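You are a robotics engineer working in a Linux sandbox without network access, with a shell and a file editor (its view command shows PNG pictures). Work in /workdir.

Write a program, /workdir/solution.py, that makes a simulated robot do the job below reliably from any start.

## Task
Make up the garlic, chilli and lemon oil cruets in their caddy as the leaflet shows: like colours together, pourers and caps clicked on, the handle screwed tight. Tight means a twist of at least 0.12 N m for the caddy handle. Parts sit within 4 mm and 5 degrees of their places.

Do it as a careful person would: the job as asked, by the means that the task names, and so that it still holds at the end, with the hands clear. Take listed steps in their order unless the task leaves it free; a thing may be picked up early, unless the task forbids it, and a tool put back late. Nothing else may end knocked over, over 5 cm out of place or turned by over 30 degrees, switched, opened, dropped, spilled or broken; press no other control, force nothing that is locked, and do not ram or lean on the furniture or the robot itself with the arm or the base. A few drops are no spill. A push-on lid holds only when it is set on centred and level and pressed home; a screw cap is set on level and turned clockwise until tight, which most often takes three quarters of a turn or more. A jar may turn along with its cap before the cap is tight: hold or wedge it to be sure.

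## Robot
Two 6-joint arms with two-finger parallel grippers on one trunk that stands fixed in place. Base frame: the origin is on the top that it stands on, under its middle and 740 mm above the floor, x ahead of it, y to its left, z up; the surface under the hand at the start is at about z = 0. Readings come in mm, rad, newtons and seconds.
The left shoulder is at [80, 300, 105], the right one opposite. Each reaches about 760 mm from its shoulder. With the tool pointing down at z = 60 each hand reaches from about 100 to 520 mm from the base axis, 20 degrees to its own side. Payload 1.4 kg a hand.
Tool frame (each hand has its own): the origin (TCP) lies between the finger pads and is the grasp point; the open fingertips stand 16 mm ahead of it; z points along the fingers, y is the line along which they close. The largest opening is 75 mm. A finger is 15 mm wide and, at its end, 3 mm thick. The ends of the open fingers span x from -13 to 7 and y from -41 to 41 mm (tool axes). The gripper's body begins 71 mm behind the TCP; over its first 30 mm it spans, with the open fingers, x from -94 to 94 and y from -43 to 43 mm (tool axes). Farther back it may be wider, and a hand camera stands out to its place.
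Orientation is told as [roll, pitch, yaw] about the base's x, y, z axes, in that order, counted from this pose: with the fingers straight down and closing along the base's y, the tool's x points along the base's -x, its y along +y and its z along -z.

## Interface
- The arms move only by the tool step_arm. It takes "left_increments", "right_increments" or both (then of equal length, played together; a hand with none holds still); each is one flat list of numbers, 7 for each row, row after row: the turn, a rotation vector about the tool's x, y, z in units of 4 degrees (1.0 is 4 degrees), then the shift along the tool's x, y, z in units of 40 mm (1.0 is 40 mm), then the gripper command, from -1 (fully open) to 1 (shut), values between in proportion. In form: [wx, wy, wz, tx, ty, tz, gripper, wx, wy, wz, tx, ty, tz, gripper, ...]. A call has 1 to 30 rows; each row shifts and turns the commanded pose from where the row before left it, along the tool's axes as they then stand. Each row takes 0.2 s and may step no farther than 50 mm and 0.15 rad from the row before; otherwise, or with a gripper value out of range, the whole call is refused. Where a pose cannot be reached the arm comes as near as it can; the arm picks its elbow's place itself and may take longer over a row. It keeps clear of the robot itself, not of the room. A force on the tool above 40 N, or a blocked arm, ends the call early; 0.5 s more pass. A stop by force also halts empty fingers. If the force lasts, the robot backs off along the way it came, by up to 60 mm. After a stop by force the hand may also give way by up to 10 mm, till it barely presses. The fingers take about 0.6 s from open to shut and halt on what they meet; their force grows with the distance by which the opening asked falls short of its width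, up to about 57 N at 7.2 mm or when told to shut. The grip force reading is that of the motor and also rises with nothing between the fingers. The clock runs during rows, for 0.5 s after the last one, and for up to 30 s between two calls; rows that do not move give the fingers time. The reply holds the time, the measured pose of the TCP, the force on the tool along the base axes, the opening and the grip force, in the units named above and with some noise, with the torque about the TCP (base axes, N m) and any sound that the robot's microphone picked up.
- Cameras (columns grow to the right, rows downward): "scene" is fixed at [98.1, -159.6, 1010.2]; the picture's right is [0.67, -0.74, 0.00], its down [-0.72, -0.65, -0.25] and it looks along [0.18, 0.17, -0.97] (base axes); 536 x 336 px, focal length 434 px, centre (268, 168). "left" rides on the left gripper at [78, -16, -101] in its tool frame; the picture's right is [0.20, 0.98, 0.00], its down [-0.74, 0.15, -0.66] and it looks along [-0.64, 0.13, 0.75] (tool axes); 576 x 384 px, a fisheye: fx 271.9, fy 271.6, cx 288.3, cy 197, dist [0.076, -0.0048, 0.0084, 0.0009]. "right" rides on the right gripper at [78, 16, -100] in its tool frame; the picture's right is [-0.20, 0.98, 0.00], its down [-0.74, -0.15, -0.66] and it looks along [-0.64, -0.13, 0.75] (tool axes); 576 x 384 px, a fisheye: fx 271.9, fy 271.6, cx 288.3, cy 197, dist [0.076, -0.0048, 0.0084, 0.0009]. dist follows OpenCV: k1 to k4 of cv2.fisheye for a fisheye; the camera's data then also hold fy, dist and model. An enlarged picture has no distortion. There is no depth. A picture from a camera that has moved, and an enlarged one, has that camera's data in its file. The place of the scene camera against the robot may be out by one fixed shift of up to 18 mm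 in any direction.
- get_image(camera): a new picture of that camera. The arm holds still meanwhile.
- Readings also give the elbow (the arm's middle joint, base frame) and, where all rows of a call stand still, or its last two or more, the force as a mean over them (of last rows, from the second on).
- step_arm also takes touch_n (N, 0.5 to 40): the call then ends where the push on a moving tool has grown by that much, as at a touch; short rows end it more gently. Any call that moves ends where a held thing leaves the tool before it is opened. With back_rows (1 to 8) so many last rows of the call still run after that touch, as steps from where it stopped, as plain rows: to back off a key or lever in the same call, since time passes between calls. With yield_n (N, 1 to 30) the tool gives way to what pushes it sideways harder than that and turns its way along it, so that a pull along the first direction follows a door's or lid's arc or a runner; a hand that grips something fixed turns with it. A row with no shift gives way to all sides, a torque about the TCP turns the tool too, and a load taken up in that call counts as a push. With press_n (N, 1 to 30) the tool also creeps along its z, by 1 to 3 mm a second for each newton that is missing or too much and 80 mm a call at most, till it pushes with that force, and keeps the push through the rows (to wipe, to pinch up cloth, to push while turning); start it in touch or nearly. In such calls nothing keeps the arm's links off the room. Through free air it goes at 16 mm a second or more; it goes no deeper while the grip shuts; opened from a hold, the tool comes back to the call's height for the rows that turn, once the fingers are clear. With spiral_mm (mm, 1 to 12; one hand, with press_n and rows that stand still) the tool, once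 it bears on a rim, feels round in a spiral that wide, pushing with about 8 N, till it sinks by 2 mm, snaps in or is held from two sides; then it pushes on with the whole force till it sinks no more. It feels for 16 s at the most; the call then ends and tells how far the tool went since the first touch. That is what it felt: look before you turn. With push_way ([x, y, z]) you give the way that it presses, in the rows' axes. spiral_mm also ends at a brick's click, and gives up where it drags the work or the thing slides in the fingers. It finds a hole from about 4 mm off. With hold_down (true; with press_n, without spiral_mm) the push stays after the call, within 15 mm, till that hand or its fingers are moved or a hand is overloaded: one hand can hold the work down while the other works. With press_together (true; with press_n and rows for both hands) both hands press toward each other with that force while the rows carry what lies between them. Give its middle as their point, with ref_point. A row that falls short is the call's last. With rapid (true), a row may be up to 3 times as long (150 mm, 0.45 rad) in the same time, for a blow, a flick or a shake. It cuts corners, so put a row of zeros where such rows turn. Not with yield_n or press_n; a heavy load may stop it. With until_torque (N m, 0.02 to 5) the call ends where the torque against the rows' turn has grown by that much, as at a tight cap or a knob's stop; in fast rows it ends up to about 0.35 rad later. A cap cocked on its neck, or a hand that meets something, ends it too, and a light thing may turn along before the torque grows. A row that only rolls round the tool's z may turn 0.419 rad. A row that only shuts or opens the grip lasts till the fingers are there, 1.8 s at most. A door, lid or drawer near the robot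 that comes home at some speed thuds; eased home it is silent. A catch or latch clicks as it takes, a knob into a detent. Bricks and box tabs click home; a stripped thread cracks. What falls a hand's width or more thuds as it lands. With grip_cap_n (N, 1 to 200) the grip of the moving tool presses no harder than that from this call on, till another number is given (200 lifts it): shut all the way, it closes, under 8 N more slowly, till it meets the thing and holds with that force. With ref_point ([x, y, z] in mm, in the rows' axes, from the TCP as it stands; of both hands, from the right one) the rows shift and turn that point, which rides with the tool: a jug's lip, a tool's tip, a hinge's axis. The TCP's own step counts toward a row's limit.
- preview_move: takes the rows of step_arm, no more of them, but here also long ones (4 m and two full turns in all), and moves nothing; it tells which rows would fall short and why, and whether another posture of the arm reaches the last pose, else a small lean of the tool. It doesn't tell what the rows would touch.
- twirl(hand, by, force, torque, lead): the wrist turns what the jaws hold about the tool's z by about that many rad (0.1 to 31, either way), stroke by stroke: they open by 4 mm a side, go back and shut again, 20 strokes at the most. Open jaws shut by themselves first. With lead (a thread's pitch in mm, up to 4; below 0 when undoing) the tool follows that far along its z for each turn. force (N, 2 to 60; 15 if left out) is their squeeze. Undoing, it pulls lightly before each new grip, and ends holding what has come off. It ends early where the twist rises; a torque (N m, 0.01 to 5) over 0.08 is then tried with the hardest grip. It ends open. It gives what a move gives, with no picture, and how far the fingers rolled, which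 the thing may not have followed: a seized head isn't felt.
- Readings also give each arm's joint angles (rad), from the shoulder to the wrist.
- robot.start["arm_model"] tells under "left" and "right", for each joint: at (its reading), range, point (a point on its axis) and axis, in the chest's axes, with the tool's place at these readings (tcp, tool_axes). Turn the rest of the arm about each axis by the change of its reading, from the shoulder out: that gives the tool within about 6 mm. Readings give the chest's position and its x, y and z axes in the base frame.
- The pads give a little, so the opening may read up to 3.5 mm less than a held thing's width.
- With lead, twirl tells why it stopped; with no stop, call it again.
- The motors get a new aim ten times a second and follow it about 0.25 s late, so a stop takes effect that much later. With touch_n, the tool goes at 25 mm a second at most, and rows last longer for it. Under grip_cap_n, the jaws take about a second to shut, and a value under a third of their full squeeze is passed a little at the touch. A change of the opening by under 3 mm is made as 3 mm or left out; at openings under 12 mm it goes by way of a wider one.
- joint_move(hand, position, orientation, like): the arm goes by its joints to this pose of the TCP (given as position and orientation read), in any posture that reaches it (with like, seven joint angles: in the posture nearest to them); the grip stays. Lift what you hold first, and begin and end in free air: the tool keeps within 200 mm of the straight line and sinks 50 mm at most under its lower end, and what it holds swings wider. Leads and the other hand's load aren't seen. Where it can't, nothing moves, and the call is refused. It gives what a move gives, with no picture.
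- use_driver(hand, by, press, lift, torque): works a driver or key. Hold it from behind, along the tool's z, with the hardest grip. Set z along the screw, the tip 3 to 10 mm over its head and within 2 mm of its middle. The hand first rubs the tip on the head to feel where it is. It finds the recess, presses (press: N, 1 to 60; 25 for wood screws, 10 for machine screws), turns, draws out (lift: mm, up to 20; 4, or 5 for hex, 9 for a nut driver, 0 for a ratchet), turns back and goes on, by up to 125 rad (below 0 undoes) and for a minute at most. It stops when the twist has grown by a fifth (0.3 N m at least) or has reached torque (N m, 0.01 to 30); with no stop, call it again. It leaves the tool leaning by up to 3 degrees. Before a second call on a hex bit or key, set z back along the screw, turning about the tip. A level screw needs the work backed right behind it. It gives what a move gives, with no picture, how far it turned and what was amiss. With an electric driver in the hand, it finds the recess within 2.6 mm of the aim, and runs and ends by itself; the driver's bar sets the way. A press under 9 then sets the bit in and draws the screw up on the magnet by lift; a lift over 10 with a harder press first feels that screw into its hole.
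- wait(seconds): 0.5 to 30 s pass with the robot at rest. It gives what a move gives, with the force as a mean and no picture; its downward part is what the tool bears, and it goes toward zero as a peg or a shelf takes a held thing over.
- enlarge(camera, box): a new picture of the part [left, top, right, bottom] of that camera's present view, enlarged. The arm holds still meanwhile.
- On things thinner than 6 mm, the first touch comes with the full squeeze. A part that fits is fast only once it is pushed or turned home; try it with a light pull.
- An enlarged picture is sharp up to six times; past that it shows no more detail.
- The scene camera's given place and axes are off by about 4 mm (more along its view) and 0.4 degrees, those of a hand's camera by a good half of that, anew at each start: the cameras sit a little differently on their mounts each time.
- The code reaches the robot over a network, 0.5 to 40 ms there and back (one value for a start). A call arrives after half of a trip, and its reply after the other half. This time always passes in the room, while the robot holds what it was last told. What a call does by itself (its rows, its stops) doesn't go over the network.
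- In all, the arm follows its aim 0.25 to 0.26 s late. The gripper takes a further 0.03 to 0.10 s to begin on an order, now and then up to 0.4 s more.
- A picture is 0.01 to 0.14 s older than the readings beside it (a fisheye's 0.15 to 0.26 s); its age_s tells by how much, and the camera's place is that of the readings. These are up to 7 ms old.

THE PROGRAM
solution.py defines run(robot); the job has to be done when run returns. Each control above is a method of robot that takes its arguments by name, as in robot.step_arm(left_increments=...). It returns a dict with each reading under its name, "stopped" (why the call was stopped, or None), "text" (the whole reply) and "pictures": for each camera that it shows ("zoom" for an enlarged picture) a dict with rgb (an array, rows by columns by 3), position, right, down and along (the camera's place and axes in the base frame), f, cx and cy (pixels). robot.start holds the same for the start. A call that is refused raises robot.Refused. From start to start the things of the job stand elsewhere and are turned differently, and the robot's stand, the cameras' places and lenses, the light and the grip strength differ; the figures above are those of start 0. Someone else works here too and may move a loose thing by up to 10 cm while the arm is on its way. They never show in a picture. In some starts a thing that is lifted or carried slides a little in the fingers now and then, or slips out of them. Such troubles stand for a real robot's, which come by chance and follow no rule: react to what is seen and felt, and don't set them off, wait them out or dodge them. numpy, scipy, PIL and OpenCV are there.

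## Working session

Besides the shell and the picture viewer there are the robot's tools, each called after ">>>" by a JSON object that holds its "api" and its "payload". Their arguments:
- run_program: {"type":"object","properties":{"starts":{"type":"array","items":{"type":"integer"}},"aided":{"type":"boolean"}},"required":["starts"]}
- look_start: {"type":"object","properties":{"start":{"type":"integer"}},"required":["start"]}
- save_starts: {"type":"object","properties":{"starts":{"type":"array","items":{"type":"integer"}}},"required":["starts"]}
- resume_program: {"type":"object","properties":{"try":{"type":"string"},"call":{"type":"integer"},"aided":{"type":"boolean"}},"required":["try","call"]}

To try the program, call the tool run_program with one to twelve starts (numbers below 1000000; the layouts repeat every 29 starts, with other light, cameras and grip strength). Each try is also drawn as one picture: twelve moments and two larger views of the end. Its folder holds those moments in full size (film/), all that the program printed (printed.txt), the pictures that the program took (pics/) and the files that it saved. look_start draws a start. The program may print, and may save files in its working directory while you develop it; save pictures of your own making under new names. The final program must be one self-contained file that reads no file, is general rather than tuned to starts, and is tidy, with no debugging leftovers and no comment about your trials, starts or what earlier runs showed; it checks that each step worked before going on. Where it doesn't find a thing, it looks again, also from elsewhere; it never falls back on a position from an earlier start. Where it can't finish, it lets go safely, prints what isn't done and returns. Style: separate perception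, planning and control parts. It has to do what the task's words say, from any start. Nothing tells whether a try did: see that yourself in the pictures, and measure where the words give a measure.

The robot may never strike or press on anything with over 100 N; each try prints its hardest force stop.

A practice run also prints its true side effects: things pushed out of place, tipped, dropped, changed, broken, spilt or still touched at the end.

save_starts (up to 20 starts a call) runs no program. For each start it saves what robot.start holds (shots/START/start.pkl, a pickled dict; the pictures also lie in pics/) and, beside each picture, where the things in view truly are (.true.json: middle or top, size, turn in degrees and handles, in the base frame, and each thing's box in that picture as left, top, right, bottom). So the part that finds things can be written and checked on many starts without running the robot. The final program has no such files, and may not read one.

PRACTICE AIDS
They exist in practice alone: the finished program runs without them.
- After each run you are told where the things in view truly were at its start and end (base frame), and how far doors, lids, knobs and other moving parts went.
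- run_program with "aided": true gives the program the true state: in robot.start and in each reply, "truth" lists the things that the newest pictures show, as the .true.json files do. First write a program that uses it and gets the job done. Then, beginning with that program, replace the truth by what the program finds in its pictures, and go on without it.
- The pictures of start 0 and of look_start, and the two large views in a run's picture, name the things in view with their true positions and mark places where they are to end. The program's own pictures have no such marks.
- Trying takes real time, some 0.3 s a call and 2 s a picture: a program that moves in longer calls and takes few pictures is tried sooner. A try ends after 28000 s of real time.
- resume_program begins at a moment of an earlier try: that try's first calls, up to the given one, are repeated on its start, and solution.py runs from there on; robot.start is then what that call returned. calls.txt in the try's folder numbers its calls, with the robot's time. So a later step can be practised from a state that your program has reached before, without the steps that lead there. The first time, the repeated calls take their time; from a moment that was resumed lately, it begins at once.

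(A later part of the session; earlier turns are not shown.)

```bash
cd /workdir && cat src/f_control.py && cat src/z_debug.py && cat exp_drop.py
```

```text
# ======================================================================
# Control: moving the arms and taking pictures
# ======================================================================

class Setback(Exception):
    """A step did not go as planned; the job takes stock and tries anew."""


def eased(count):
    """Shares of a way, one for each row, that start and end gently."""
    shares = np.arange(1, count + 1) / count
    return shares ** 2 * (3 - 2 * shares)


class Arm:
    """One arm. Goals are true poses; the belief turns them into what the motors are told."""

    ROW_SHIFT, ROW_TURN, SWING_TURN = 42.0, 0.135, 0.09

    def __init__(self, robot, belief, side):
        self.robot, self.belief, self.side = robot, belief, side
        self.tool = belief.tools[side]
        self.asked = MAX_OPENING
        self.wood = wood_colour(robot.start["pictures"][side]["rgb"])
        self.clicks = 0

    def take(self, reply):
        self.clicks += any(sound in str(reply.get("heard")) for sound in ("snap", "click"))
        for side, tool in self.belief.tools.items():
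            self.belief.take_reading(side, read_pose(reply, side))
            tool.opening = reply[side + "_width"]
        return reply

    def send(self, changes, still=1, opening=None, **options):
        """Moves the tool by these changes of pose, a row for each; tells why it stopped, if so.

        A new opening is taken on half way.
        """
        twists = [twist_of(change) for change in changes] + [np.zeros(6)] * still
        rows = []
        for twist in twists:
            if opening is not None and len(rows) >= len(changes) // 2:
                self.asked = float(np.clip(opening, 0, MAX_OPENING))
            rows.append([*twist[3:] / (4 * DEG), *twist[:3] / 40, 1 - 2 * self.asked / MAX_OPENING])
        for first in range(0, len(rows), 30):
            flat = [round(float(value), 5) for row in rows[first:first + 30] for value in row]
            try:
                reply = self.take(self.robot.step_arm(**{self.side + "_increments": flat},
                                                      **options))
            except self.robot.Refused as refusal:
                raise Setback(f"a move was refused: {refusal}") from None
            if reply["stopped"]:
                return reply["stopped"]
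        return None

    def trace(self, readings, start=None, **options):
        """Moves the tool through these poses, as they would be read."""
        poses = [self.tool.reading if start is None else start, *readings]
        return self.send([inverse(a) @ b for a, b in zip(poses[:-1], poses[1:])], **options)

    def to_read(self, goal):
        reading = self.tool.pose_to_read(goal)
        if reading is None:
            raise Setback("a pose is out of reach")
        return reading

    def follow(self, route, opening=None):
        """Goes through these true postures, straight in the joints from one to the next."""
        chain, readings = self.tool.kinematics.chain, []
        stops = [self.tool.read_joints, *map(self.tool.joints_to_read, route)]
        for a, b in zip(stops[:-1], stops[1:]):
            coarse = [chain(a + share * (b - a))[0] for share in np.linspace(0, 1, 9)]
            steps = 8 * max(steps_in(p, q, self.ROW_SHIFT, self.ROW_TURN)
                            for p, q in zip(coarse[:-1], coarse[1:]))
            readings += [chain(a + share * (b - a))[0] for share in eased(int(1.5 * steps) + 2)]
        stopped = self.trace(readings, opening=opening)
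        if stopped or steps_in(self.tool.reading, readings[-1], 15, 5 * DEG) > 1:
            raise Setback(f"the {self.side} arm did not get through: {stopped}")

    def slide(self, goal, step=20.0, **options):
        """Goes straight to a true pose."""
        here, there = self.tool.reading, self.to_read(goal)
        count = int(1.5 * steps_in(here, there, step, step / 250)) + 1
        stopped = self.trace([between(here, there, share) for share in eased(count)], **options)
        if stopped:
            raise Setback(f"the {self.side} hand was stopped: {stopped}")

    def lift(self, height):
        self.slide(shifted(self.tool.pose, UP * height))

    def miss(self, goal, point):
        """How far a point that rides with the tool is from where the goal puts it."""
        return apply(goal @ inverse(self.tool.pose), point) - point

    def settle(self, goal, point=None, within=0.35, tries=4):
        """Nudges the tool, against the joints' friction, till it stands at the goal."""
        riding = np.zeros(3) if point is None else apply(inverse(self.tool.pose), point)
        for _ in range(tries):
            miss = self.miss(goal, apply(self.tool.pose, riding))
            miss[2] -= np.clip(miss[2], -1, 1)
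            square = steps_in(self.tool.pose, goal, math.inf, 0.8 * DEG) < 1
            if square and norm(miss * [1, 1, 0.6]) < within:
                return
            self.slide(shifted(self.tool.pose, miss) if square else goal)

    def set_opening(self, opening):
        self.send([], still=3, opening=opening)
        return self.tool.opening

    def press(self, point, most):
        """Pushes straight down through a point, harder and harder, till it clicks."""
        start = command = self.tool.reading
        point, clicks = apply(start @ inverse(self.tool.pose), point), self.clicks
        for force in np.arange(3, most + 1, 3):
            here = shifted(start, UP * (self.tool.reading[2, 3] - start[2, 3]))
            if norm(self.tool.reading[:3, 3] - here[:3, 3]) > 6:
                break
            aim = self.tool.kinematics.aim_for(here, -force * UP, point)
            stopped = self.send([inverse(command) @ aim], still=0)
            command = self.tool.reading if stopped else aim
            if stopped or self.clicks > clicks:
                break
        here = shifted(start, UP * (self.tool.reading[2, 3] - start[2, 3]))
        self.trace([between(command, here, share) for share in eased(4)], command)

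    def swing(self, axis, angle, push=0.0, **options):
        """Turns the tool about an upright axis through a point, pushing down on it meanwhile.

        Tells why it stopped, if so.
        """
        start = self.tool.pose
        point = apply(self.tool.reading @ inverse(start), axis)
        shares = np.r_[0, eased(int(1.5 * abs(angle) / self.SWING_TURN) + 1), 1]
        readings = [self.to_read(turned(start, UP * angle * share, axis)) for share in shares]
        aims = [self.tool.kinematics.aim_for(each, -push * UP, point) for each in readings[:-1]]
        return self.trace([*aims, readings[-1]], **options)

    def twist(self, count=1):
        """How hard the tool is held back from turning clockwise, in N m."""
        return np.mean([self.take(self.robot.wait(seconds=0.5))[self.side + "_torque"][2]
                        for _ in range(count)])

    def look(self, focus=None):
        """A view from where the hand stands, enlarged around these points if they are few."""
        box = None if focus is None else self.box_around(focus)
        if box is None:
            reply = self.robot.get_image(camera=self.side)
        else:
            reply = self.robot.enlarge(camera=self.side, box=box)
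        picture = Picture(next(iter(reply["pictures"].values())), self.wood)
        return View(self.belief, self.tool, picture)

    def box_around(self, points):
        lens = self.tool.lens
        uv = np.clip(lens.project(apply(inverse(self.tool.camera.pose), points)), 0, lens.size)
        low, high = uv.min(axis=0), uv.max(axis=0)
        side = max(110, (high - low).max() + 30)
        if side > 330:
            return None
        corner = np.clip((low + high - side) / 2, 0, lens.size - side).astype(int)
        return [int(v) for v in (*corner, *(corner + int(side)))]


# ---------------- debug (not in the final program)
import json, os, pickle, sys, time, traceback
cv2.setNumThreads(1)
np.set_printoptions(precision=2, suppress=True, linewidth=200)
CFG = json.load(open('/workdir/cfg.json'))
_LOG = open('log.txt', 'w'); _N = {'call': 0, 'pic': 0, 'view': None, 'rgb': None, 't': 0, 'truth': {}}
TN={'white cruet':'garlic oil cruet','red cruet':'chilli oil cruet','yellow cruet':'lemon oil cruet','white infuser':'garlic infuser','red infuser':'chilli infuser','yellow infuser':'lemon infuser','caddy':'cruet caddy','handle':'caddy handle','tray':'pourer tray',**{c+' pourer':c+' pourer' for c in('white','red','yellow')},**{c+' cap':c+' spout cap' for c in('white','red','yellow')}}
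def L(*a):
    _LOG.write(' '.join(str(x) for x in a) + '\n'); _LOG.flush()
_print = print
def print(*a):
    _print(*a); L('PRINT', '#%d' % _N['call'], *a)
os.makedirs('ov', exist_ok=True); _REC = open('rec.pkl', 'wb'); _SNAP = open('snap.pkl', 'wb')
class Proxy:
    def __init__(s, r):
        _N['truth'].update({t['name']: t for t in r.start.get('truth') or [] if isinstance(t, dict)}); s._r = r; s.start = r.start; s.Refused = r.Refused; pickle.dump(('start', None, r.start), _REC)
    def __getattr__(s, name):
        def call(**k):
            if name in ('get_image', 'enlarge'): _flush_view()
            rep = getattr(s._r, name)(**k); _N['call'] += 1
            pickle.dump((name, k, rep), _REC); _REC.flush()
            for t in rep.get('truth') or []:
                if isinstance(t, dict): _N['truth'][t['name']] = t
            if name in ('get_image', 'enlarge'):
                _N['pic'] += 1; _N['rgb'] = next(iter(rep['pictures'].values()))['rgb']
                L(f"#{_N['call']} PIC {_N['pic']}", k)
            elif 't' in rep:
                side = _N['side'] = k.get('hand') or ('left' if 'left_increments' in k else 'right' if 'right_increments' in k else _N.get('side', 'left'))
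                o = {a: b for a, b in k.items() if 'increments' not in a and a != 'push_way'}
                extra = [l for l in rep['text'].split('\n') if not l.startswith(('t:', 'left', 'right', 'chest', 'truth'))]
                L(f"#{_N['call']} {name[:4]} {side[0]} n={len(k.get(side + '_increments', [])) // 7} t={rep['t']} p={rep[side + '_position']} F={rep.get(side + '_mean force', rep[side + '_ft_force'])} M={rep[side + '_torque']} w={rep[side + '_width']}", o or '', rep['stopped'] or '', ' | '.join(extra)[:300])
            else: L(f"#{_N['call']} {name}", rep['text'][:500])
            return rep
        return call
def _flush_view():
    v = _N['view']
    if v is None or 'marks' not in v.__dict__: return
    pickle.dump((_N['pic'], v.snap()), _SNAP); _SNAP.flush()
    k = 1.5; rgb = _N['rgb']
    im = cv2.resize(np.clip(rgb[..., ::-1] * min(2.5, 120 / np.mean(rgb[..., 1])), 0, 255).astype(np.uint8), None, fx=k, fy=k, interpolation=cv2.INTER_CUBIC)
    for uv, col in v.marks:
        for u in (uv + .5) * k: cv2.circle(im, tuple(int(x) for x in np.round(u * 4 - 2)), 3, col, -1, shift=2)
    cv2.imwrite(f"ov/{_N['pic']:03d}.jpg", im[::-1, ::-1], [1, 88]); _N['view'] = None
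def _wrap(cls, name, before=None, after=None):
    f = getattr(cls, name)
    def g(*a, **k):
        if before: before(*a, **k)
        r = f(*a, **k)
        if after: after(r, *a, **k)
        return r
    setattr(cls, name, g)
_FITS = []
def _look(r, arm, *a, **k):
    _N['view'] = r; r.marks = []; r.state = None
    def keep():
        r.state = dict(side=arm.side, camera=r.tool.camera.pose, tool=r.tool.pose, reading=r.tool.reading, opening=r.tool.opening, wood=arm.wood, parts={p.name: p.pose for p in r.belief.found_parts()})
    keep(); r.keep = keep; r.snap = lambda: r.state
def _mark(v, part, col):
    sp = inverse(v.tool.camera.pose) @ part.pose; o, _ = v.outline(part, sp)
    if 'marks' in v.__dict__: v.keep(); v.marks.append((v.picture.project(apply(sp, o.points)), col))
def _fits():
    s = ' '.join('-' if f is None else 'm%.2f t%.1f s%.0f v%.2f b%.1f;' % (f.fit.matched, f.fit.tinted, f.fit.surprise, f.share, f.breadth) for f in _FITS[-3:]); any_ = any(f is not None for f in _FITS); _FITS.clear(); return s, any_
def _before_follow(v, part):
    _FITS.clear(); _N['was'] = inverse(v.tool.pose) @ part.pose
def _follow(r, v, part):
    s, any_ = _fits()
    if any_:
        _mark(v, part, (0, 255, 0) if r == SEEN else (255, 0, 255)); now = inverse(v.tool.pose) @ part.pose
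        d = v.tool.pose[:3, :3] @ (apply(now, UP * height_of(part.kind) / 2) - apply(_N['was'], UP * height_of(part.kind) / 2))
        t = _N['truth'].get(TN.get(part.name))
        L('    ', part.name, r, s, 'd', d, 'at', part.middle.round(1), 'lean %.1f' % (lean_of(part.pose) / DEG), 'true %s %s' % (np.round(t['centre'], 1), t['tilt']) if t else '')
def _find(r, v, part, *a):
    s, any_ = _fits()
    if r: _mark(v, part, (255, 255, 0))
    if any_: L('    FIND', part.name, r, s, (part.middle.round(1), 'lean %.0f' % (lean_of(part.pose) / DEG)) if r else '')
_wrap(Arm, 'look', after=_look)
_wrap(View, 'fit', after=lambda r, *a, **k: _FITS.append(r))
_wrap(View, 'follow', _before_follow, _follow)
_wrap(View, 'find', lambda *a: _FITS.clear(), _find)
def _true_rel(part, sup):
    a, b = (_N['truth'].get(TN.get(p.name)) for p in (part, sup))
    return np.array(a['centre']) - b['centre'] if a and b else ''
def _rel(job, part):
    sup, loc = job.belief.seat_of(part); rel, H = job.belief.relation(part, sup)
    L('    REL', part.name, 'off', job.belief.seat_pose(part)[:3, :3] @ (rel[:3, 3] - loc[:3, 3]), 'lean %.1f' % (lean_of(rel) / DEG), 'sig', np.sqrt(np.diag(job.belief.spread(H)))[:3], 'true', _true_rel(part, sup))
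_wrap(Job, 'look_at_fit', after=lambda r, job, part, e: _rel(job, part))
_wrap(Belief, 'doubt_of_reach', after=lambda r, b, t, j, p: _N.get('dr') != round(r, 2) and (_N.update(dr=round(r, 2)), L('    REACH', t.side, p.name, '%.1f' % r)))
_wrap(Job, 'confirm', after=lambda r, job, arm, part: _rel(job, part))
_wrap(View, 'reconsider', after=lambda r, v, part: L('    WAY', r, _fits()[0], 'head %.0f' % (heading_of(part.pose[:3, 2]) / DEG)))
_wrap(Planner, 'next_pick', after=lambda r, pl, part: L('PLAN', part.name, r and (r.side, 'cost %.1f tilt %.0f open %.0f' % (r.cost, np.arctan2(-r.grasp[2, 0], -r.grasp[2, 2]) / DEG, r.opening), 'gap', r.gap, 'w', r.width, r.rests and (len(r.rests), 'lean %.0f' % (lean_of(r.rests[0].pose) / DEG)))))
_wrap(Planner, 'stroke', after=lambda r, *a: L('STROKE', np.degrees(r))); Planner.stroke = staticmethod(Planner.stroke)
for _n in ('pick', 'close_on', 'carry', 'insert', 'set_down', 'release', 'make_up', 'mount_handle', 'tighten'):
    _wrap(Job, _n, lambda job, *a, _n=_n, **k: L('==', _n, [getattr(x, 'name', '') for x in a], 'cpu %.0f' % time.process_time()))
class _P(pickle.Pickler):
    def persistent_id(s, o):
        if isinstance(o, Proxy): return 'robot'
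        if isinstance(o, type) and globals().get(o.__name__) is o: return o.__name__
class _U(pickle.Unpickler):
    def persistent_load(s, n): return _N['robot'] if n == 'robot' else globals()[n]
def _save(job, *a, **k):
    for t in job.belief.tools.values(): t.lens.image = None
    with open(f"state_{_N['call']}.pkl", 'wb') as f: _P(f).dump(job)
_wrap(Job, 'advance', _save)
if CFG.get('resume'):
    def _init(job, robot):
        _N['robot'] = robot; _N['call'] = CFG['call']
        old = _U(open(f"/workdir/runs/{CFG['resume']}/state_{CFG['call']}.pkl", 'rb')).load()
        job.misfits = 0; job.__dict__.update(old.__dict__)
    Job.__init__ = _init; Job.survey = lambda job: None
if os.path.exists('/workdir/exp.py'): exec(open('/workdir/exp.py').read())
_run = run
def run(robot):
    try:
        _run(Proxy(robot))
    except Exception:
        print(traceback.format_exc()[-900:])
    _flush_view()
    print('calls', _N['call'], 'pics', _N['pic'], 'cpu %.0f' % time.process_time())
# practice harness: lets parts fall, to exercise the recovery
_DROPPED = set(); _carry = Job.carry
def _drop_carry(job, part):
    if part.name in _DROPPED or not any(k in part.name for k in CFG.get('drops', [])): return _carry(job, part)
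    _DROPPED.add(part.name); arm = job.use(part.parent.side)
    rng = np.random.default_rng(int(abs(part.middle[0]) * 1000) + CFG.get('seed', 0))
    far = rng.uniform(*CFG.get('far', [0, 110]))
    goal = job.room(arm.side).joints(job.placing(arm, part).way[-1])[0]
    route = job.room(arm.side).path(goal, arm.tool.opening); chain = arm.tool.kinematics.chain
    q = arm.tool.joints; pts = []; gone = 0
    for b in route:
        a = q; 
        for s in np.linspace(0, 1, 41)[1:]:
            n = a + s * (b - a); gone += norm(chain(n)[0][:3, 3] - chain(q)[0][:3, 3]); q = n
            if gone > far: break
        pts.append(q)
        if gone > far: break
    arm.follow(pts); asked = arm.asked
    L('DROP', part.name, 'from', part.pose[:3, 3].round(), 'lean %.0f' % (lean_of(part.pose) / DEG))
    arm.set_opening(min(75, part.grip + 14)); arm.set_opening(asked)
    raise Setback('test drop of the ' + part.name)
Job.carry = _drop_carry
```

```bash
cd /workdir && sed -n 1,300p src/g_job.py
```

```text
# ======================================================================
# The job
# ======================================================================

class Unfinished(Exception):
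    """The job cannot go on."""


def around(where, radius, heights):
    """Points that frame an upright stretch of a thing with this pose."""
    ring = [radius * level(k * math.pi / 4) for k in range(8)]
    return apply(where, [point + UP * z for point in ring for z in heights])


def around_part(part):
    return around(part.pose, width_of(part.kind) / 2 + 6, (0, height_of(part.kind)))


class Job:
    ORDER = ("cruet", "infuser", "pourer", "cap", "handle")
    NEIGHBOURS = {"caddy": (), "cruet": ("cruet", "handle"), "handle": ("cruet",),
                  "infuser": ("infuser", "pourer"), "pourer": ("infuser", "pourer"),
                  "cap": ("cap", "pourer")}
    TRIES = 12

    def __init__(self, robot):
        self.robot, self.belief = robot, Belief(robot.start)
        self.planner = Planner(self.belief)
        self.arms = {side: Arm(robot, self.belief, side) for side in SIDES}
        self.parked = set()
        self.sightings = {part: 0 for part in self.belief.parts.values()}
        self.finger_looks = {side: 0 for side in SIDES}
        self.rests = None
        self.misfits = 0
        self.screwed = 0.0

    def parts_of(self, *kinds):
        return [part for kind in kinds for part in self.belief.parts.values() if part.kind == kind]

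    # ---- getting about

    def room(self, side, without=()):
        room = Room(self.belief, side, without)
        tops = [part.top for part in self.parts_of("caddy", *self.ORDER) if not part.located]
        if tops:
            room.cover_unknown(max(tops) + 4)
        return room

    def travel(self, arm, joints, opening=None):
        """Takes the arm to a posture along a free path."""
        route = self.room(arm.side).path(joints, max(opening or 0, arm.tool.opening))
        if route is None:
            raise Setback(f"the {arm.side} arm has no free path")
        self.parked.discard(arm.side)
        arm.follow(route, opening)

    def travel_to(self, arm, tool, opening=None):
        joints, _ = self.room(arm.side).joints(tool)
        if joints is None:
            raise Setback("a pose is out of reach")
        self.travel(arm, joints, opening)

    def park(self, arm):
        if arm.side not in self.parked:
            self.travel(arm, parking_joints(arm.tool.kinematics))
            self.parked.add(arm.side)

    def use(self, side):
        """The arm of this side, once the other one is out of the way."""
        self.park(self.arms[other_side(side)])
        return self.arms[side]

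    def rise(self, arm):
        """Lifts a hand straight up from where it starts, tilting it as far as the wrist needs."""
        room, start, route = self.room(arm.side), arm.tool.pose, []
        outward = level(heading_of(start[:3, 3] - room.kinematics.base))
        for height in (170, 215, 275):
            higher = shifted(start, UP * (height - start[2, 3]))
            for tilt in np.arange(0, 61, 3) * DEG:
                joints, margin = room.joints(
                    turned(higher, np.cross(outward, UP) * tilt, higher[:3, 3]))
                if margin > 4 * DEG:
                    route.append(joints)
                    break
        arm.follow(route)

    # ---- looking

    def take_in(self, view, parts=None):
        """Follows the parts (or all, the vivid ones first) in a view; gives the verdict on each."""
        if parts is None:
            parts = self.parts_of("caddy", "pourer", "infuser", "cruet", "cap", "handle", "tray")
            parts.sort(key=lambda part: part.colour <= WHITE and part.kind != "caddy")
        verdicts = {}
        for part in parts:
            verdicts[part] = view.follow(part) if part.located else HIDDEN
            self.sightings[part] += verdicts[part] == SEEN
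        return verdicts

    def likely_place(self, part):
        if part.known:
            return part.middle * [1, 1, 0]
        near = [other.middle for other in self.parts_of(*self.NEIGHBOURS[part.kind]) if other.found]
        return np.mean(near, axis=0) * [1, 1, 0] if near else None

    def chances(self, part, points):
        """How likely a part that is not found is to be at each point."""
        place = self.likely_place(part)
        if place is None:
            return np.exp(-0.5 * (((points - [300, 50, 20]) / [90, 300, 1]) ** 2).sum(axis=1))
        return np.exp(-0.5 * (np.linalg.norm(points - place, axis=1) / 90) ** 2) + 0.01

    def search(self, parts):
        """Looks from more and more places till each part has been seen twice."""
        x, y = np.meshgrid(*(np.arange(a, b, 40) for a, b in WORK_AREA.T))
        points = np.column_stack([x.ravel(), y.ravel(), np.full(x.size, 20.0)])
        unseen = {part: np.ones(len(points)) for part in parts}
        for looks in range(20):
            wanted = [part for part in parts if not part.found or self.sightings[part] < 2]
            if not wanted:
                return
            goals, weights = [points], [np.zeros(len(points))]
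            for part in wanted:
                if part.found:
                    goals.append(apply(part.pose, [0 * UP, UP * height_of(part.kind)]))
                    weights.append([0.5, 0.5])
                else:
                    chances = self.chances(part, points) * unseen[part]
                    weights[0] += chances / chances.sum()
            view = self.look_out(np.vstack(goals), np.concatenate(weights))
            self.take_stock(view, wanted, 200 + 15 * looks)
            worth = self.planner.sight_worth(view.tool, view.tool.pose, points, 400)
            for part in parts:
                unseen[part] *= 1 - 0.85 * worth
        lost = [part.name for part in parts if not part.found]
        if lost:
            raise Unfinished("not found: " + ", ".join(lost))

    def look_out(self, points, weights=None, sides=SIDES, like=None):
        """A view, by an empty hand, from where most of the weighted points are in sight."""
        weights = np.ones(len(points)) if weights is None else weights
        rooms = [self.room(side) for side in sides
                 if self.belief.held_by(self.belief.tools[side]) is None]
        for room, joints in itertools.islice(self.planner.view(rooms, points, weights, like), 12):
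            try:
                arm = self.use(room.tool.side)
                self.travel(arm, joints, MAX_OPENING)
            except Setback:
                continue
            view = arm.look()
            if self.finger_looks[arm.side] < 3:
                self.finger_looks[arm.side] += view.follow_fingers()
            return view
        raise Unfinished("there is no place to look from")

    def get_bearings(self, arm, tool, part):
        """Looks about from postures like that of a tool pose, till the arm is sure enough in it."""
        joints = arm.tool.kinematics.solve(tool)
        marks = np.array([other.middle for other in self.belief.found_parts()
                          if other.colour > WHITE or other.kind == "caddy"])
        weights = 1 / (100 + np.linalg.norm(marks - part.middle, axis=1)) ** 2
        for _ in range(4):
            if self.belief.doubt_of_reach(arm.tool, joints, part) > 3:
                self.take_in(self.look_out(marks, weights, [arm.side], joints))

    def take_stock(self, view, wanted, radius):
        """Follows all that has been found, and looks for those of the wanted that have not."""
        for part, verdict in self.take_in(view).items():
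            if part in wanted and part.found and (
                    verdict == MISSING
                    or verdict == SEEN and view.colour_shown(part) not in (PLAIN, part.colour)):
                part.found = False
            part.known |= part.found and self.sightings[part] >= 2
        for part in sorted(wanted, key=lambda part: part.colour == WHITE):
            if not part.found and self.find(view, part, radius):
                self.sightings[part] = 1

    def find(self, view, part, radius):
        place = self.likely_place(part)
        if place is None:
            return (part.colour > WHITE or part.kind == "caddy") and view.find(part, np.zeros(3), 900)
        return view.find(part, place, radius)

    def lose(self, part, why):
        """Notes that a part is no longer where it was believed to be."""
        if part.parent is not None:
            self.belief.attach(part, None)
        part.found, part.seated, part.disturbed = False, False, True
        self.sightings[part] = 0
        raise Setback(f"the {part.name} {why}")

    def survey(self):
        for arm in self.arms.values():
            picture = Picture(self.robot.start["pictures"][arm.side], arm.wood)
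            self.finger_looks[arm.side] += View(self.belief, arm.tool, picture).follow_fingers()
        for arm in self.arms.values():
            self.rise(arm)
        self.search(self.parts_of("caddy", "pourer", "infuser", "cruet", "cap", "handle"))
        self.belief.place_trays()

    # ---- picking up

    def reach_for(self, part):
        """Brings the open fingers of the best hand round a part, looking on the way."""
        if part.parent is None and not (part.upright and part.kind in ("infuser", "handle")):
            self.belief.rest_on_floor(part)
        plan = self.planner.next_pick(part)
        if plan is None:
            self.lose(part, "cannot be taken where it seems to be")
        arm, self.rests, part.grip = self.use(plan.side), plan.rests, plan.width
        if plan.rests is None:
            self.get_bearings(arm, plan.end, self.belief.caddy)
        self.get_bearings(arm, part.pose @ plan.grasp, part)
        self.travel_to(arm, shifted(part.pose @ plan.grasp, UP * plan.rise), plan.opening)
        self.take_in(arm.look())
        above = arm.tool.pose
        try:
            for rise in (20, 0):
                self.look_at_pick(arm, part, plan)
                goal = shifted(part.pose @ plan.grasp, UP * rise)
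                arm.settle(shifted(goal, UP * (arm.tool.pose[2, 3] - goal[2, 3])), within=2.0)
                arm.slide(goal, **({} if rise else {"touch_n": 12}))
                arm.settle(goal, within=2.0 if rise else 0.6)
            self.look_at_pick(arm, part, plan)
            arm.settle(part.pose @ plan.grasp, within=0.6)
        except Setback:
            self.belief.doubt_arm(arm.tool)
            arm.lift(above[2, 3] - arm.tool.pose[2, 3])
            raise
        return arm

    def look_at_pick(self, arm, part, plan):
        focus = around_part(part)
        if part.kind == "handle":
            focus = around(part.pose, 20, (120, height_of(part.kind)))
        view = arm.look(focus)
        verdict = self.take_in(view, [part, self.belief.tray])[part]
        if part.parent is None and (part.disturbed or not part.upright) and view.reconsider(part):
            raise Setback(f"the {part.name} lies otherwise than it seemed")
        if verdict != SEEN:
            self.lose(part, "is not where it was")
        if not self.planner.still_fits(part, plan):
            raise Setback(f"the {part.name} needs another grasp")

    def close_on(self, arm, part):
        opening = arm.set_opening(part.grip - 9)
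        if not -4.5 < opening - part.grip < 1.5:
            arm.set_opening(max(opening, part.grip) + 12)
            arm.lift(40)
            raise Setback(f"the fingers did not close on the {part.name}")

    def pick(self, part):
        arm = self.reach_for(part)
        self.close_on(arm, part)
        self.belief.grasp(part, arm.tool)
        self.misfits, part.fast = 0, False
        arm.lift(30)
        self.check_hold(part)

    def check_hold(self, part):
        if part.held and part.parent.opening < part.grip - 6:
            self.lose(part, "slipped out of the fingers")

    # ---- putting down

    def carry(self, part):
        """Takes a held part to its seat, or to the rest that its pick was planned for."""
        arm, handling = self.use(part.parent.side), HANDLING[part.kind]
        if self.rests is None and self.is_over_seat(part):
            arm.slide(self.goal_over_seat(part, handling.clear + HOVER))
        else:
            placing = self.placing(arm, part)
            self.travel_to(arm, placing.way[-1])
            self.check_hold(part)
            self.take_in(arm.look())
            if self.rests is not None:
                return self.set_down(arm, part, placing.way[0] @ part.local)
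        return self.mount_handle(arm, part) if part.kind == "handle" else self.insert(arm, part)

    def placing(self, arm, part):
        """The way to where the part is to go, or failing that to any free spot."""
        room, grasp = self.room(arm.side), inverse(part.local)
        placing = self.planner.placing(room, part, grasp, part.grip, self.rests)
        if placing is None:
            self.rests = self.planner.any_rests(part)
            placing = self.planner.placing(room, part, grasp, part.grip, self.rests)
        if placing is None:
            raise Unfinished(f"there is no way to put the {part.name} down")
        return placing

    def set_down(self, arm, part, rest):
        arm.slide(shifted(rest @ inverse(part.local), UP * 6))
        arm.slide(rest @ inverse(part.local), step=8)
        arm.press(part.middle, 3)
        arm.set_opening(part.grip + 14)
        self.belief.let_go(part)
        arm.lift(45)
        if self.take_in(arm.look(around_part(part)), [part])[part] != SEEN:
```

```bash
cd /workdir && sed -n 300,570p src/g_job.py
```

```text
        if self.take_in(arm.look(around_part(part)), [part])[part] != SEEN:
            self.lose(part, "did not stay where it was put")

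    # ---- putting in place

    def goal_over_seat(self, part, rise):
        """The tool's pose that holds the part upright, so high above its seat."""
        seat = self.belief.seat_pose(part) @ pose(UP * rise)
        return spun_like(part.pose, seat) @ inverse(part.local)

    def off_seat(self, part):
        """Where the part's foot is, from its seat."""
        return apply(inverse(self.belief.seat_pose(part)), part.pose[:3, 3])

    def is_over_seat(self, part):
        return part.upright and norm(self.off_seat(part)[:2]) < 15

    def sits_right(self, part):
        """Whether a part is in its place; one that has to be made fast must be that."""
        off, lean = norm(self.off_seat(part)), lean_of(part.pose)
        if part.kind in ("cruet", "infuser"):
            return off < 4 and lean < 5 * DEG
        return part.fast and off < 12 and part.upright

    def supports_of(self, part):
        """What the part will rest on, from the caddy up."""
        support = self.belief.seat_of(part)[0]
        return [support] if support.kind == "caddy" else [*self.supports_of(support), support]

    def look_at_fit(self, part, eye):
        """Sees, with the camera of the arm eye, where the held part and its seat are."""
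        handling, supports = HANDLING[part.kind], self.supports_of(part)
        radius = width_of(part.kind) / 2 + 6
        focus = np.vstack([around(self.belief.seat_pose(part), max(radius, 28), handling.sight),
                           around(part.pose, radius, (0, min(100, height_of(part.kind))))])
        verdicts = self.take_in(eye.look(focus), [*supports, part])
        of_supports = [verdicts[support] for support in supports]
        if MISSING in of_supports and SEEN not in of_supports:
            self.lose(self.belief.caddy, "is not where it was")

    def watch(self, part, target, taken):
        """Turns the free hand's camera on a held part, from a new side; None if it cannot."""
        arm = self.arms[other_side(part.parent.side)]
        room, sight = self.room(arm.side), self.room(arm.side, [part, self.belief.caddy])
        for joints in itertools.islice(self.planner.close_view(room, sight, target, taken), 6):
            try:
                self.travel(arm, joints, MAX_OPENING)
            except Setback:
                continue
            taken.append(unit(arm.tool.camera.pose[:3, 3] - target))
            self.take_in(arm.look())
            return arm
        return None

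    def approach(self, arm, part):
        """Comes down to just above where the fit gets close, looking on the way.

        The free hand looks too where the holding hand sees too little, or after a misfit.
        """
        handling, taken = HANDLING[part.kind], []
        mouth = apply(self.belief.seat_pose(part), UP * handling.entry)
        for height, doubt in ((handling.clear + 7, 1.0), (handling.entry + 4, 0.65)):
            arm.settle(self.goal_over_seat(part, height), part.pose[:3, 3], 1.0)
            self.check_hold(part)
            self.belief.loosen(part, (0.15, 0.02, 0.15), (0.05, 0.3, 0.05), arm.tool.pose)
            for eye in (arm, self.arms[other_side(arm.side)])[:1 + bool(taken)]:
                self.look_at_fit(part, eye)
            while len(taken) < 3 and (self.belief.doubt_of_fit(part) > doubt
                                      or len(taken) < self.misfits):
                eye = self.watch(part, mouth, taken)
                if eye is None:
                    break
                self.look_at_fit(part, eye)
        self.use(arm.side)
        arm.settle(self.goal_over_seat(part, handling.entry + 2), part.pose[:3, 3], 0.5)

    def lower(self, arm, part, to):
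        """Lowers a part in small steps, keeping it centred, till it is there or rests."""
        entry, aim = HANDLING[part.kind].entry, self.off_seat(part)[2]
        while aim > to:
            aim = max(to, aim - (3.5 if aim > entry - 9 else 14))
            arm.slide(self.goal_over_seat(part, aim), step=8)
            before = self.off_seat(part)[2]
            if before > aim + 2.5:
                arm.press(part.middle, 6)
                aim = self.off_seat(part)[2]
                if aim > before - 1.5:
                    break
        if self.off_seat(part)[2] > 0.65 * entry:
            self.misfit(arm, part, "did not go in")

    def misfit(self, arm, part, why):
        """Notes that the part and its seat were not where they were believed to be."""
        self.misfits += 1
        self.belief.doubt_arm(arm.tool)
        self.belief.loosen(part, (1, 0.1, 1), (0.2, 2, 0.2), arm.tool.pose)
        raise Setback(f"the {part.name} {why}")

    def insert(self, arm, part):
        push, clicks = HANDLING[part.kind].push, arm.clicks
        self.approach(arm, part)
        self.lower(arm, part, 0.5 if push else -2)
        if push and arm.clicks == clicks:
            arm.press(part.middle, push)
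        if push and arm.clicks == clicks:
            self.misfit(arm, part, "did not click")
        part.fast = push > 0
        self.belief.let_drift(arm.tool, 0.5)
        self.belief.loosen(self.belief.caddy, (0.3, 0.3, 0), (0, 0, 0.3))
        self.release(arm, part)
        self.confirm(arm, part)

    def release(self, arm, part, height=0.0):
        """Lets go of a part that is so high above its seat, and takes the hand away."""
        support, local = self.belief.seat_of(part)
        arm.set_opening(part.grip + 12)
        local = spun_like(inverse(support.pose) @ part.pose, shifted(local, UP * height))
        self.belief.put(part, support, local)
        loose = 0.8 if part.kind in ("cruet", "infuser") else 0.2
        self.belief.loosen(part, (loose, loose, 2 * loose), (loose, loose, 0))
        arm.lift(25)

    def confirm(self, arm, part):
        """Checks by eye that a part sits in its place, from other sides too if need be."""
        handling, parts = HANDLING[part.kind], [*self.supports_of(part), part]
        focus = around(part.pose, 35, (min(handling.sight), height_of(part.kind)))
        verdict = self.take_in(arm.look(focus), parts)[part]
        for _ in range(3):
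            if verdict != SEEN:
                verdict = self.take_in(self.look_out(focus), parts)[part]
        if verdict != SEEN:
            self.lose(part, "is not seen in its place")
        if not self.sits_right(part):
            raise Setback(f"the {part.name} does not sit right")
        part.seated = True

    # ---- the handle

    def mount_handle(self, arm, part):
        """Brings the handle in between the cruets and starts it on the stud's thread."""
        if not self.is_over_seat(part):
            self.watch(part, apply(part.pose, UP * 10), [])
            self.use(arm.side)
            arm.slide(self.goal_over_seat(part, HANDLING[part.kind].clear + HOVER), step=15)
        stud = apply(self.belief.caddy.pose, UP * STUD_TOP)
        back, forth = self.planner.stroke(self.room(arm.side), self.goal_over_seat(part, 10), stud)
        arm.swing(stud, back)
        self.approach(arm, part)
        self.lower(arm, part, 1)
        arm.swing(part.middle, -back - forth, push=4)
        height = arm.tool.pose[2, 3]
        arm.lift(7)
        if arm.tool.pose[2, 3] > height + 3:
            self.misfit(arm, part, "has not caught its thread")
        arm.lift(-7)
        self.screwed, part.fast = back + forth, True
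        self.release(arm, part, THREAD_LENGTH)

    def tighten(self, part):
        """Screws the handle down, stroke by stroke, till it holds back hard."""
        arm, knob = self.reach_for(part), apply(part.pose, head_of(part.kind))
        back, forth = self.planner.stroke(self.room(arm.side, [part]), arm.tool.pose, knob)
        start, begun = turned(arm.tool.pose, UP * back, knob), self.screwed
        turns_in_thread, free = THREAD_LENGTH / THREAD_PITCH, [0.0]

        def behind():
            return wrap(heading_of(start[:3, 1]) - heading_of(arm.tool.pose[:3, 1]))

        while self.screwed < 2 * math.pi * (turns_in_thread + 1):
            arm.swing(knob, behind())
            sunk = THREAD_PITCH * (self.screwed - begun) / (2 * math.pi)
            arm.settle(shifted(start, -UP * sunk), within=0.8)
            self.close_on(arm, part)
            stopped = arm.swing(knob, -back - forth, until_torque=TIGHT_TWIST)
            self.screwed += behind()
            twist, tight = arm.twist(), np.median(free) + TIGHT_TWIST
            if (stopped or twist > tight - TIGHT_TWIST / 2) and self.nip_up(arm, knob, tight):
                self.belief.loosen(self.belief.caddy, (2, 2, 0), (0, 0, 3))
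                self.release(arm, part)
                if self.screwed < 2 * math.pi * (turns_in_thread - 1):
                    raise Unfinished("the handle jams before it is down")
                return
            free.append(twist)
            arm.set_opening(part.grip + 12)
        raise Unfinished("the handle does not get tight")

    @staticmethod
    def nip_up(arm, knob, tight):
        """Turns on by a few degrees; tells whether the twist has risen beyond tight."""
        for _ in range(4):
            arm.swing(knob, -2 * DEG)
            if arm.twist(4) > tight:
                return True
        return False

    # ---- the whole job

    def advance(self, part):
        """Takes the next step with a part, whatever state it is in."""
        self.check_hold(part)
        self.search([each for each in (*self.supports_of(part), part) if not each.found])
        if part.held:
            self.carry(part)
        elif not self.sits_right(part):
            self.pick(part)
        else:
            self.belief.attach(part, self.belief.seat_of(part)[0])
            if part.kind == "handle":
                self.tighten(part)
            part.seated = True

    def make_up(self, part):
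        for _ in range(self.TRIES):
            if part.seated:
                return
            try:
                self.advance(part)
            except Setback as setback:
                print("Trying again:", setback)
        if not part.seated:
            raise Unfinished(f"the {part.name} will not go to its place")

    def inspect(self):
        """Looks the caddy over from several sides; tells whether nothing has left its place."""
        unseen, misses = self.parts_of("cruet", "pourer", "cap", "handle"), Counter()
        for _ in range(4):
            if unseen:
                verdicts = self.take_in(self.look_out(np.array([part.middle for part in unseen])))
                unseen = [part for part in unseen if verdicts[part] != SEEN]
                misses.update(part for part in unseen if verdicts[part] == MISSING)
        gone = [part for part in unseen if misses[part] >= 3]
        for part in gone:
            with suppress(Setback):
                self.lose(part, "has left its place")
        return not gone

    def run(self):
        self.survey()
        for _ in range(3):
            for part in self.parts_of(*self.ORDER):
                self.make_up(part)
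            if self.inspect():
                return
        raise Unfinished("parts do not stay in their places")

    def clear_hands(self):
        """Puts down whatever is still held, and takes both arms out of the way."""
        for arm in self.arms.values():
            part = self.belief.held_by(arm.tool)
            if part is not None:
                with suppress(Setback, Unfinished):
                    self.rests = self.planner.any_rests(part)
                    self.carry(part)
                arm.set_opening(min(MAX_OPENING, max(arm.asked, arm.tool.opening + 12)))
                if part.held:
                    self.belief.attach(part, None)
            with suppress(Setback):
                self.park(arm)


def run(robot):
    job = Job(robot)
    try:
        job.run()
    except (Unfinished, Setback) as why:
        left = [part.name for part in job.parts_of(*job.ORDER) if not part.seated]
        print(f"Stopped, since {why}. Not done:", ", ".join(left))
    job.clear_hands()
```

```bash
cd /workdir && cat src/c_belief.py
```

```text
# ======================================================================
# Perception: what is believed about the arms and the parts
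# ======================================================================

class Frame:
    """An uncertain pose in the frame of its parent, or of the base if it has none."""

    size = 6

    def __init__(self, parent=None, local=None):
        self.parent, self.local = parent, np.eye(4) if local is None else local
        self.span = None

    @property
    def pose(self):
        return self.local if self.parent is None else self.parent.pose @ self.local

    @property
    def root(self):
        return self if self.parent is None else self.parent.root

    def own_rates(self):
        return adjoint(self.pose)

    def correct(self, errors):
        self.local = self.local @ motion(errors)


class Tool(Frame):
    """Where a tool truly is.

    Each joint is off its reading by an offset, a share of its angle, a sag under
    the arm's weight, and a drift that changes as the arm moves.
    """

    size = 24
    SIGMAS = DEG * np.array([2, 2, 2, 2, 2, 2,
                             0.7, 0.7, 0.7, 0.7, 0.7, 0.7,
                             0, 0.25, 0.9, 0.9, 0.9, 0.9,
                             0.15, 0.2, 0.25, 0.3, 0.3, 0.3])
    DRIFT_ANGLE = 1.0
    REST = np.array([0, 0.2, 1.5, 1.2, math.pi / 2, 0])

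    def __init__(self, start, side):
        super().__init__()
        self.side, self.kinematics = side, Kinematics(start, side)
        self.errors = np.zeros(self.size)
        self.opening = start[side + "_width"]
        self.set_reading(read_pose(start, side))
        self.lens = Picture(start["pictures"][side], None)
        self.camera = Frame(self, inverse(self.reading) @ self.lens.given_pose)

    def error_terms(self, q):
        return np.hstack([np.eye(6), np.diag(q - self.REST),
                          np.diag(self.kinematics.weight_torques(q)), np.eye(6)])

    def set_reading(self, reading):
        self.reading, self.read_joints = reading, self.kinematics.solve(reading)
        self.terms = self.error_terms(self.read_joints)
        self.correct(0)

    def correct(self, errors):
        self.errors = self.errors + errors
        self.joints = self.read_joints + self.terms @ self.errors
        self.local = self.kinematics.chain(self.joints)[0]

    def own_rates(self):
        return self.kinematics.joint_twists(self.joints) @ self.terms

    def joints_to_read(self, joints, rounds=3):
        """What the joints read when they truly stand at these angles."""
        read = joints - (self.joints - self.read_joints)
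        for _ in range(rounds):
            read = joints - self.error_terms(read) @ self.errors
        return read

    def pose_to_read(self, tool):
        """What the tool reads when it truly has this pose."""
        joints = self.kinematics.solve(tool)
        return None if joints is None else self.kinematics.chain(self.joints_to_read(joints))[0]


class Part(Frame):
    """A thing on the table.

    It is known from its first sight on, found while it is not lost, and disturbed
    once it has been lost. It is fast once it has clicked or caught its thread. While
    it is held, grip is its width between the fingers; rested counts how often it has
    been put down on the table.
    """

    def __init__(self, kind, colour=PLAIN):
        super().__init__()
        self.kind, self.colour = kind, colour
        self.name = f"{COLOURS.get(colour, '')} {kind}".strip()
        self.known = self.found = self.disturbed = self.fast = self.seated = False
        self.grip, self.rested = None, 0

    @property
    def middle(self):
        return apply(self.pose, UP * height_of(self.kind) / 2)

    @property
    def top(self):
        """The height that it reaches to, or would on a tray if it is not found."""
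        if not self.found:
            return TRAY_FLOOR + height_of(self.kind)
        return self.middle[2] + height_of(self.kind) / 2

    @property
    def located(self):
        """Whether it is found, and so is all that it sits on."""
        return self.found and getattr(self.parent, "located", True)

    @property
    def held(self):
        return isinstance(self.parent, Tool)

    @property
    def upright(self):
        return lean_of(self.pose) < 25 * DEG


class Belief:
    """A Kalman filter over the errors of both arms, their cameras and all parts."""

    MOUNT_SIGMAS = np.array([2, 2, 3, 0.25 * DEG, 0.25 * DEG, 0.25 * DEG])

    def __init__(self, start):
        self.tools = {side: Tool(start, side) for side in SIDES}
        self.parts = {(kind, colour): Part(kind, colour) for colour in COLOURS
                      for kind in ("cruet", "infuser", "pourer", "cap", "infuser stand")}
        self.parts.update({(kind, PLAIN): Part(kind)
                           for kind in ("caddy", "handle", "handle stand", "tray")})
        self.caddy, self.tray = self.part("caddy"), self.part("tray")
        self.cruet_tray = None
        self.frames = [*self.tools.values(), *(tool.camera for tool in self.tools.values()),
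                       *self.parts.values()]
        self.size = 0
        for frame in self.frames:
            frame.span = slice(self.size, self.size + frame.size)
            self.size += frame.size
        self.covariance = np.zeros((self.size, self.size))
        for tool in self.tools.values():
            self.covariance[tool.span, tool.span] = np.diag(tool.SIGMAS ** 2)
            self.covariance[tool.camera.span, tool.camera.span] = np.diag(self.MOUNT_SIGMAS ** 2)

    def part(self, kind, colour=PLAIN):
        return self.parts.get((kind, colour)) or self.parts.get((kind, PLAIN))

    def found_parts(self):
        return [part for part in self.parts.values() if part.located]

    def held_by(self, tool):
        return next((part for part in self.parts.values() if part.parent is tool), None)

    def seat_of(self, part):
        """What a part belongs on, and the pose it belongs in, in that thing's frame."""
        handling = HANDLING[part.kind]
        place = ring_place(part.colour) if part.kind == "cruet" else UP * handling.seat
        return self.part(handling.support, part.colour), pose(place)

    def seat_pose(self, part):
        support, local = self.seat_of(part)
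        return support.pose @ local

    def floor_heights(self, points):
        """The height of the top that a loose thing would rest on at each point."""
        heights = np.zeros(len(points))
        if self.tray.known:
            local = apply(inverse(self.tray.pose), points)
            heights[np.all(np.abs(local[:, :2]) < TRAY_HALF, axis=1)] = TRAY_FLOOR
            heights[np.hypot(*(points - self.cruet_tray)[:, :2].T) < 125] = TRAY_FLOOR
        return heights

    def rates(self, frame):
        """The twist (base frame) that each error of the belief gives a frame."""
        if frame is None:
            return np.zeros((6, self.size))
        rates = self.rates(frame.parent)
        rates[:, frame.span] += frame.own_rates()
        return rates

    def relation(self, frame, to):
        """A frame's pose in another, and the twist (own frame) that each error gives it there."""
        local = frame.pose if to is None else inverse(to.pose) @ frame.pose
        return local, adjoint(inverse(frame.pose)) @ (self.rates(frame) - self.rates(to))

    def spread(self, rates):
        return rates @ self.covariance @ rates.T

    def doubt_of(self, rates, point, axes=3):
        """The widest sigma, along the first so many axes, of a point that moves at these rates."""
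        return math.sqrt(np.linalg.eigvalsh(self.spread(adjoint(pose(-point))[:axes] @ rates)).max())

    def doubt_of_reach(self, tool, joints, part):
        """How far the lasting errors of an arm may put its tool off a part, in a posture."""
        rates = -self.rates(part)
        terms = tool.error_terms(joints)
        terms[:, -6:] = 0
        rates[:, tool.span] += tool.kinematics.joint_twists(joints) @ terms
        return self.doubt_of(rates, tool.kinematics.chain(joints)[0][:3, 3])

    def doubt_of_fit(self, part):
        """How far, sideways, a part's foot may be from where it is believed over its seat."""
        rates = self.rates(part) - self.rates(self.seat_of(part)[0])
        return self.doubt_of(rates, part.pose[:3, 3], 2)

    def learn(self, rates, information, pull):
        """Takes in a measurement of the twist that these rates give."""
        shared = self.covariance @ rates.T
        gain = shared @ np.linalg.inv(np.eye(len(pull)) + information @ rates @ shared)
        self.covariance -= gain @ information @ shared.T
        self.covariance = (self.covariance + self.covariance.T) / 2
        errors = gain @ pull
        for frame in self.frames:
            frame.correct(errors[frame.span])

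    def take_reading(self, side, reading):
        tool = self.tools[side]
        before = tool.read_joints
        tool.set_reading(reading)
        self.let_drift(tool, np.abs(tool.read_joints - before).sum())

    def let_drift(self, tool, angle):
        """The arm's drift changes as it does over so much motion of its joints."""
        keep = math.exp(-angle / tool.DRIFT_ANGLE)
        drift = slice(tool.span.stop - 6, tool.span.stop)
        self.covariance[drift] *= keep
        self.covariance[:, drift] *= keep
        self.covariance[drift, drift] += np.diag(tool.SIGMAS[-6:] ** 2) * (1 - keep ** 2)
        tool.correct(np.r_[np.zeros(18), (keep - 1) * tool.errors[-6:]])

    def doubt_arm(self, tool):
        """Allows that the arm's errors have been misjudged."""
        self.covariance[tool.span, tool.span] += np.diag((0.15 * tool.SIGMAS) ** 2)

    def put(self, part, parent, local):
        """Forgets where a part was, and takes it to be just here."""
        part.parent, part.local = parent, local
        self.covariance[part.span] = 0
        self.covariance[:, part.span] = 0

    def loosen(self, frame, shift, turn, about=None):
        """Adds doubt (mm, degrees) along the axes of the pose about, or else its own."""
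        carry = np.eye(6) if about is None else adjoint(inverse(frame.pose) @ about)
        sigmas = np.r_[np.ones(3) * shift, np.ones(3) * turn * DEG]
        self.covariance[frame.span, frame.span] += carry @ np.diag(sigmas ** 2) @ carry.T

    def attach(self, part, parent):
        """From now on the part moves with this parent."""
        local, rates = self.relation(part, parent)
        change = np.eye(self.size)
        change[part.span] = rates
        self.covariance = change @ self.covariance @ change.T
        part.parent, part.local = parent, local

    def require(self, part, to, wanted, shift, turn, axes=None):
        """Takes in that the part has the wanted pose in the frame to, give or take so much."""
        local, rates = self.relation(part, to)
        carry = np.eye(6) if axes is None else adjoint(inverse(axes) @ local)
        sigmas = np.r_[np.ones(3) * shift, np.ones(3) * turn * DEG]
        information = carry.T @ np.diag(sigmas ** -2.0) @ carry
        self.learn(rates, information, information @ twist_of(inverse(local) @ wanted))

    def grasp(self, part, tool):
        """The fingers have closed on the part: it lies midway between them and goes with them."""
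        pinch = tool.pose @ pose(UP * 8)
        self.loosen(part, (0.3, 3, 0.3), (2, 0.7, 2), pinch)
        self.attach(part, tool)
        axis = part.local[:3, 2]
        nearest = part.local[:3, 3] + axis * (axis @ (UP * 8 - part.local[:3, 3]))
        squared = rot_vector(rot_onto(axis, unit(axis * [1, 0, 1])))
        if abs(axis[1]) > 0.7:
            nearest = apply(part.local, UP * height_of(part.kind) / 2)
            squared = rot_vector(rot_onto(axis, unit(axis * [0, 1, 0])))
        wanted = shifted(turned(part.local, squared, nearest), nearest * [0, -1, 0])
        self.require(part, tool, wanted, (1e3, 0.25, 1e3), (0.7, 1e3, 0.7), pose(nearest))
        self.let_drift(tool, 0.3)

    def resting_pose(self, part):
        """The pose in which a part would rest on the top under it."""
        under = (part.pose[:3, 3] if part.upright else part.middle) * [1, 1, 0]
        under[2] = self.floor_heights(under[None])[0]
        if part.upright:
            return pose(under)
        return lying_pose(part.kind, under, heading_of(part.pose[:3, 2]))

    def let_go(self, part):
        """The part has been left on the table, where it settles."""
        part.rested += 1
        self.put(part, None, self.resting_pose(part))
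        self.loosen(part, (3, 3, 0.5), (0.2, 0.2, 0 if part.upright else 8), pose(part.middle))

    def rest_on_floor(self, part):
        """Takes in that a loose part rests on the top under it, if it nearly does."""
        local, resting = part.pose, self.resting_pose(part)
        if (abs(lowest_of(part.kind, local) - lowest_of(part.kind, resting)) < 4
                and abs(lean_of(local) - lean_of(resting)) < 10 * DEG
                and not 100 < norm((part.middle - self.cruet_tray)[:2]) < CRUET_TRAY_RADIUS):
            squared = rot_vector(rot_onto(local[:3, 2], resting[:3, 2]))
            wanted = set_on(part.kind, turned(local, squared, part.middle),
                            lowest_of(part.kind, resting))
            self.require(part, None, wanted, (1e3, 1e3, 0.5), (1, 1, 1e3), pose(part.middle))

    def place_trays(self):
        """Places the trays and the stands by the parts that stand on them."""
        for part in self.parts.values():
            if part.kind.endswith("stand"):
                self.put(part, self.part(part.kind.split()[0], part.colour), pose())
                self.attach(part, None)
                part.known = part.found = True
        self.cruet_tray = np.mean([part.middle * [1, 1, 0] for part in self.parts.values()
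                                   if part.kind in ("cruet", "handle")], axis=0)
        row = np.array([self.part("infuser", colour).middle for colour in COLOURS])
        pourers = np.mean([self.part("pourer", colour).middle for colour in COLOURS], axis=0)
        back = np.cross(np.linalg.svd(row - row.mean(axis=0))[2][0], UP)
        heading = heading_of(back * (back @ (row.mean(axis=0) - pourers)))
        middle = row.mean(axis=0) * [1, 1, 0] - STAND_ROW * level(heading)
        anchor = self.part("infuser", RED)
        self.put(self.tray, anchor, inverse(anchor.pose) @ pose(middle, rot(UP * heading)))
        self.attach(self.tray, None)
        self.loosen(self.tray, (1.5, 1.5, 0), (0, 0, 0.7))
        self.tray.known = self.tray.found = True
```

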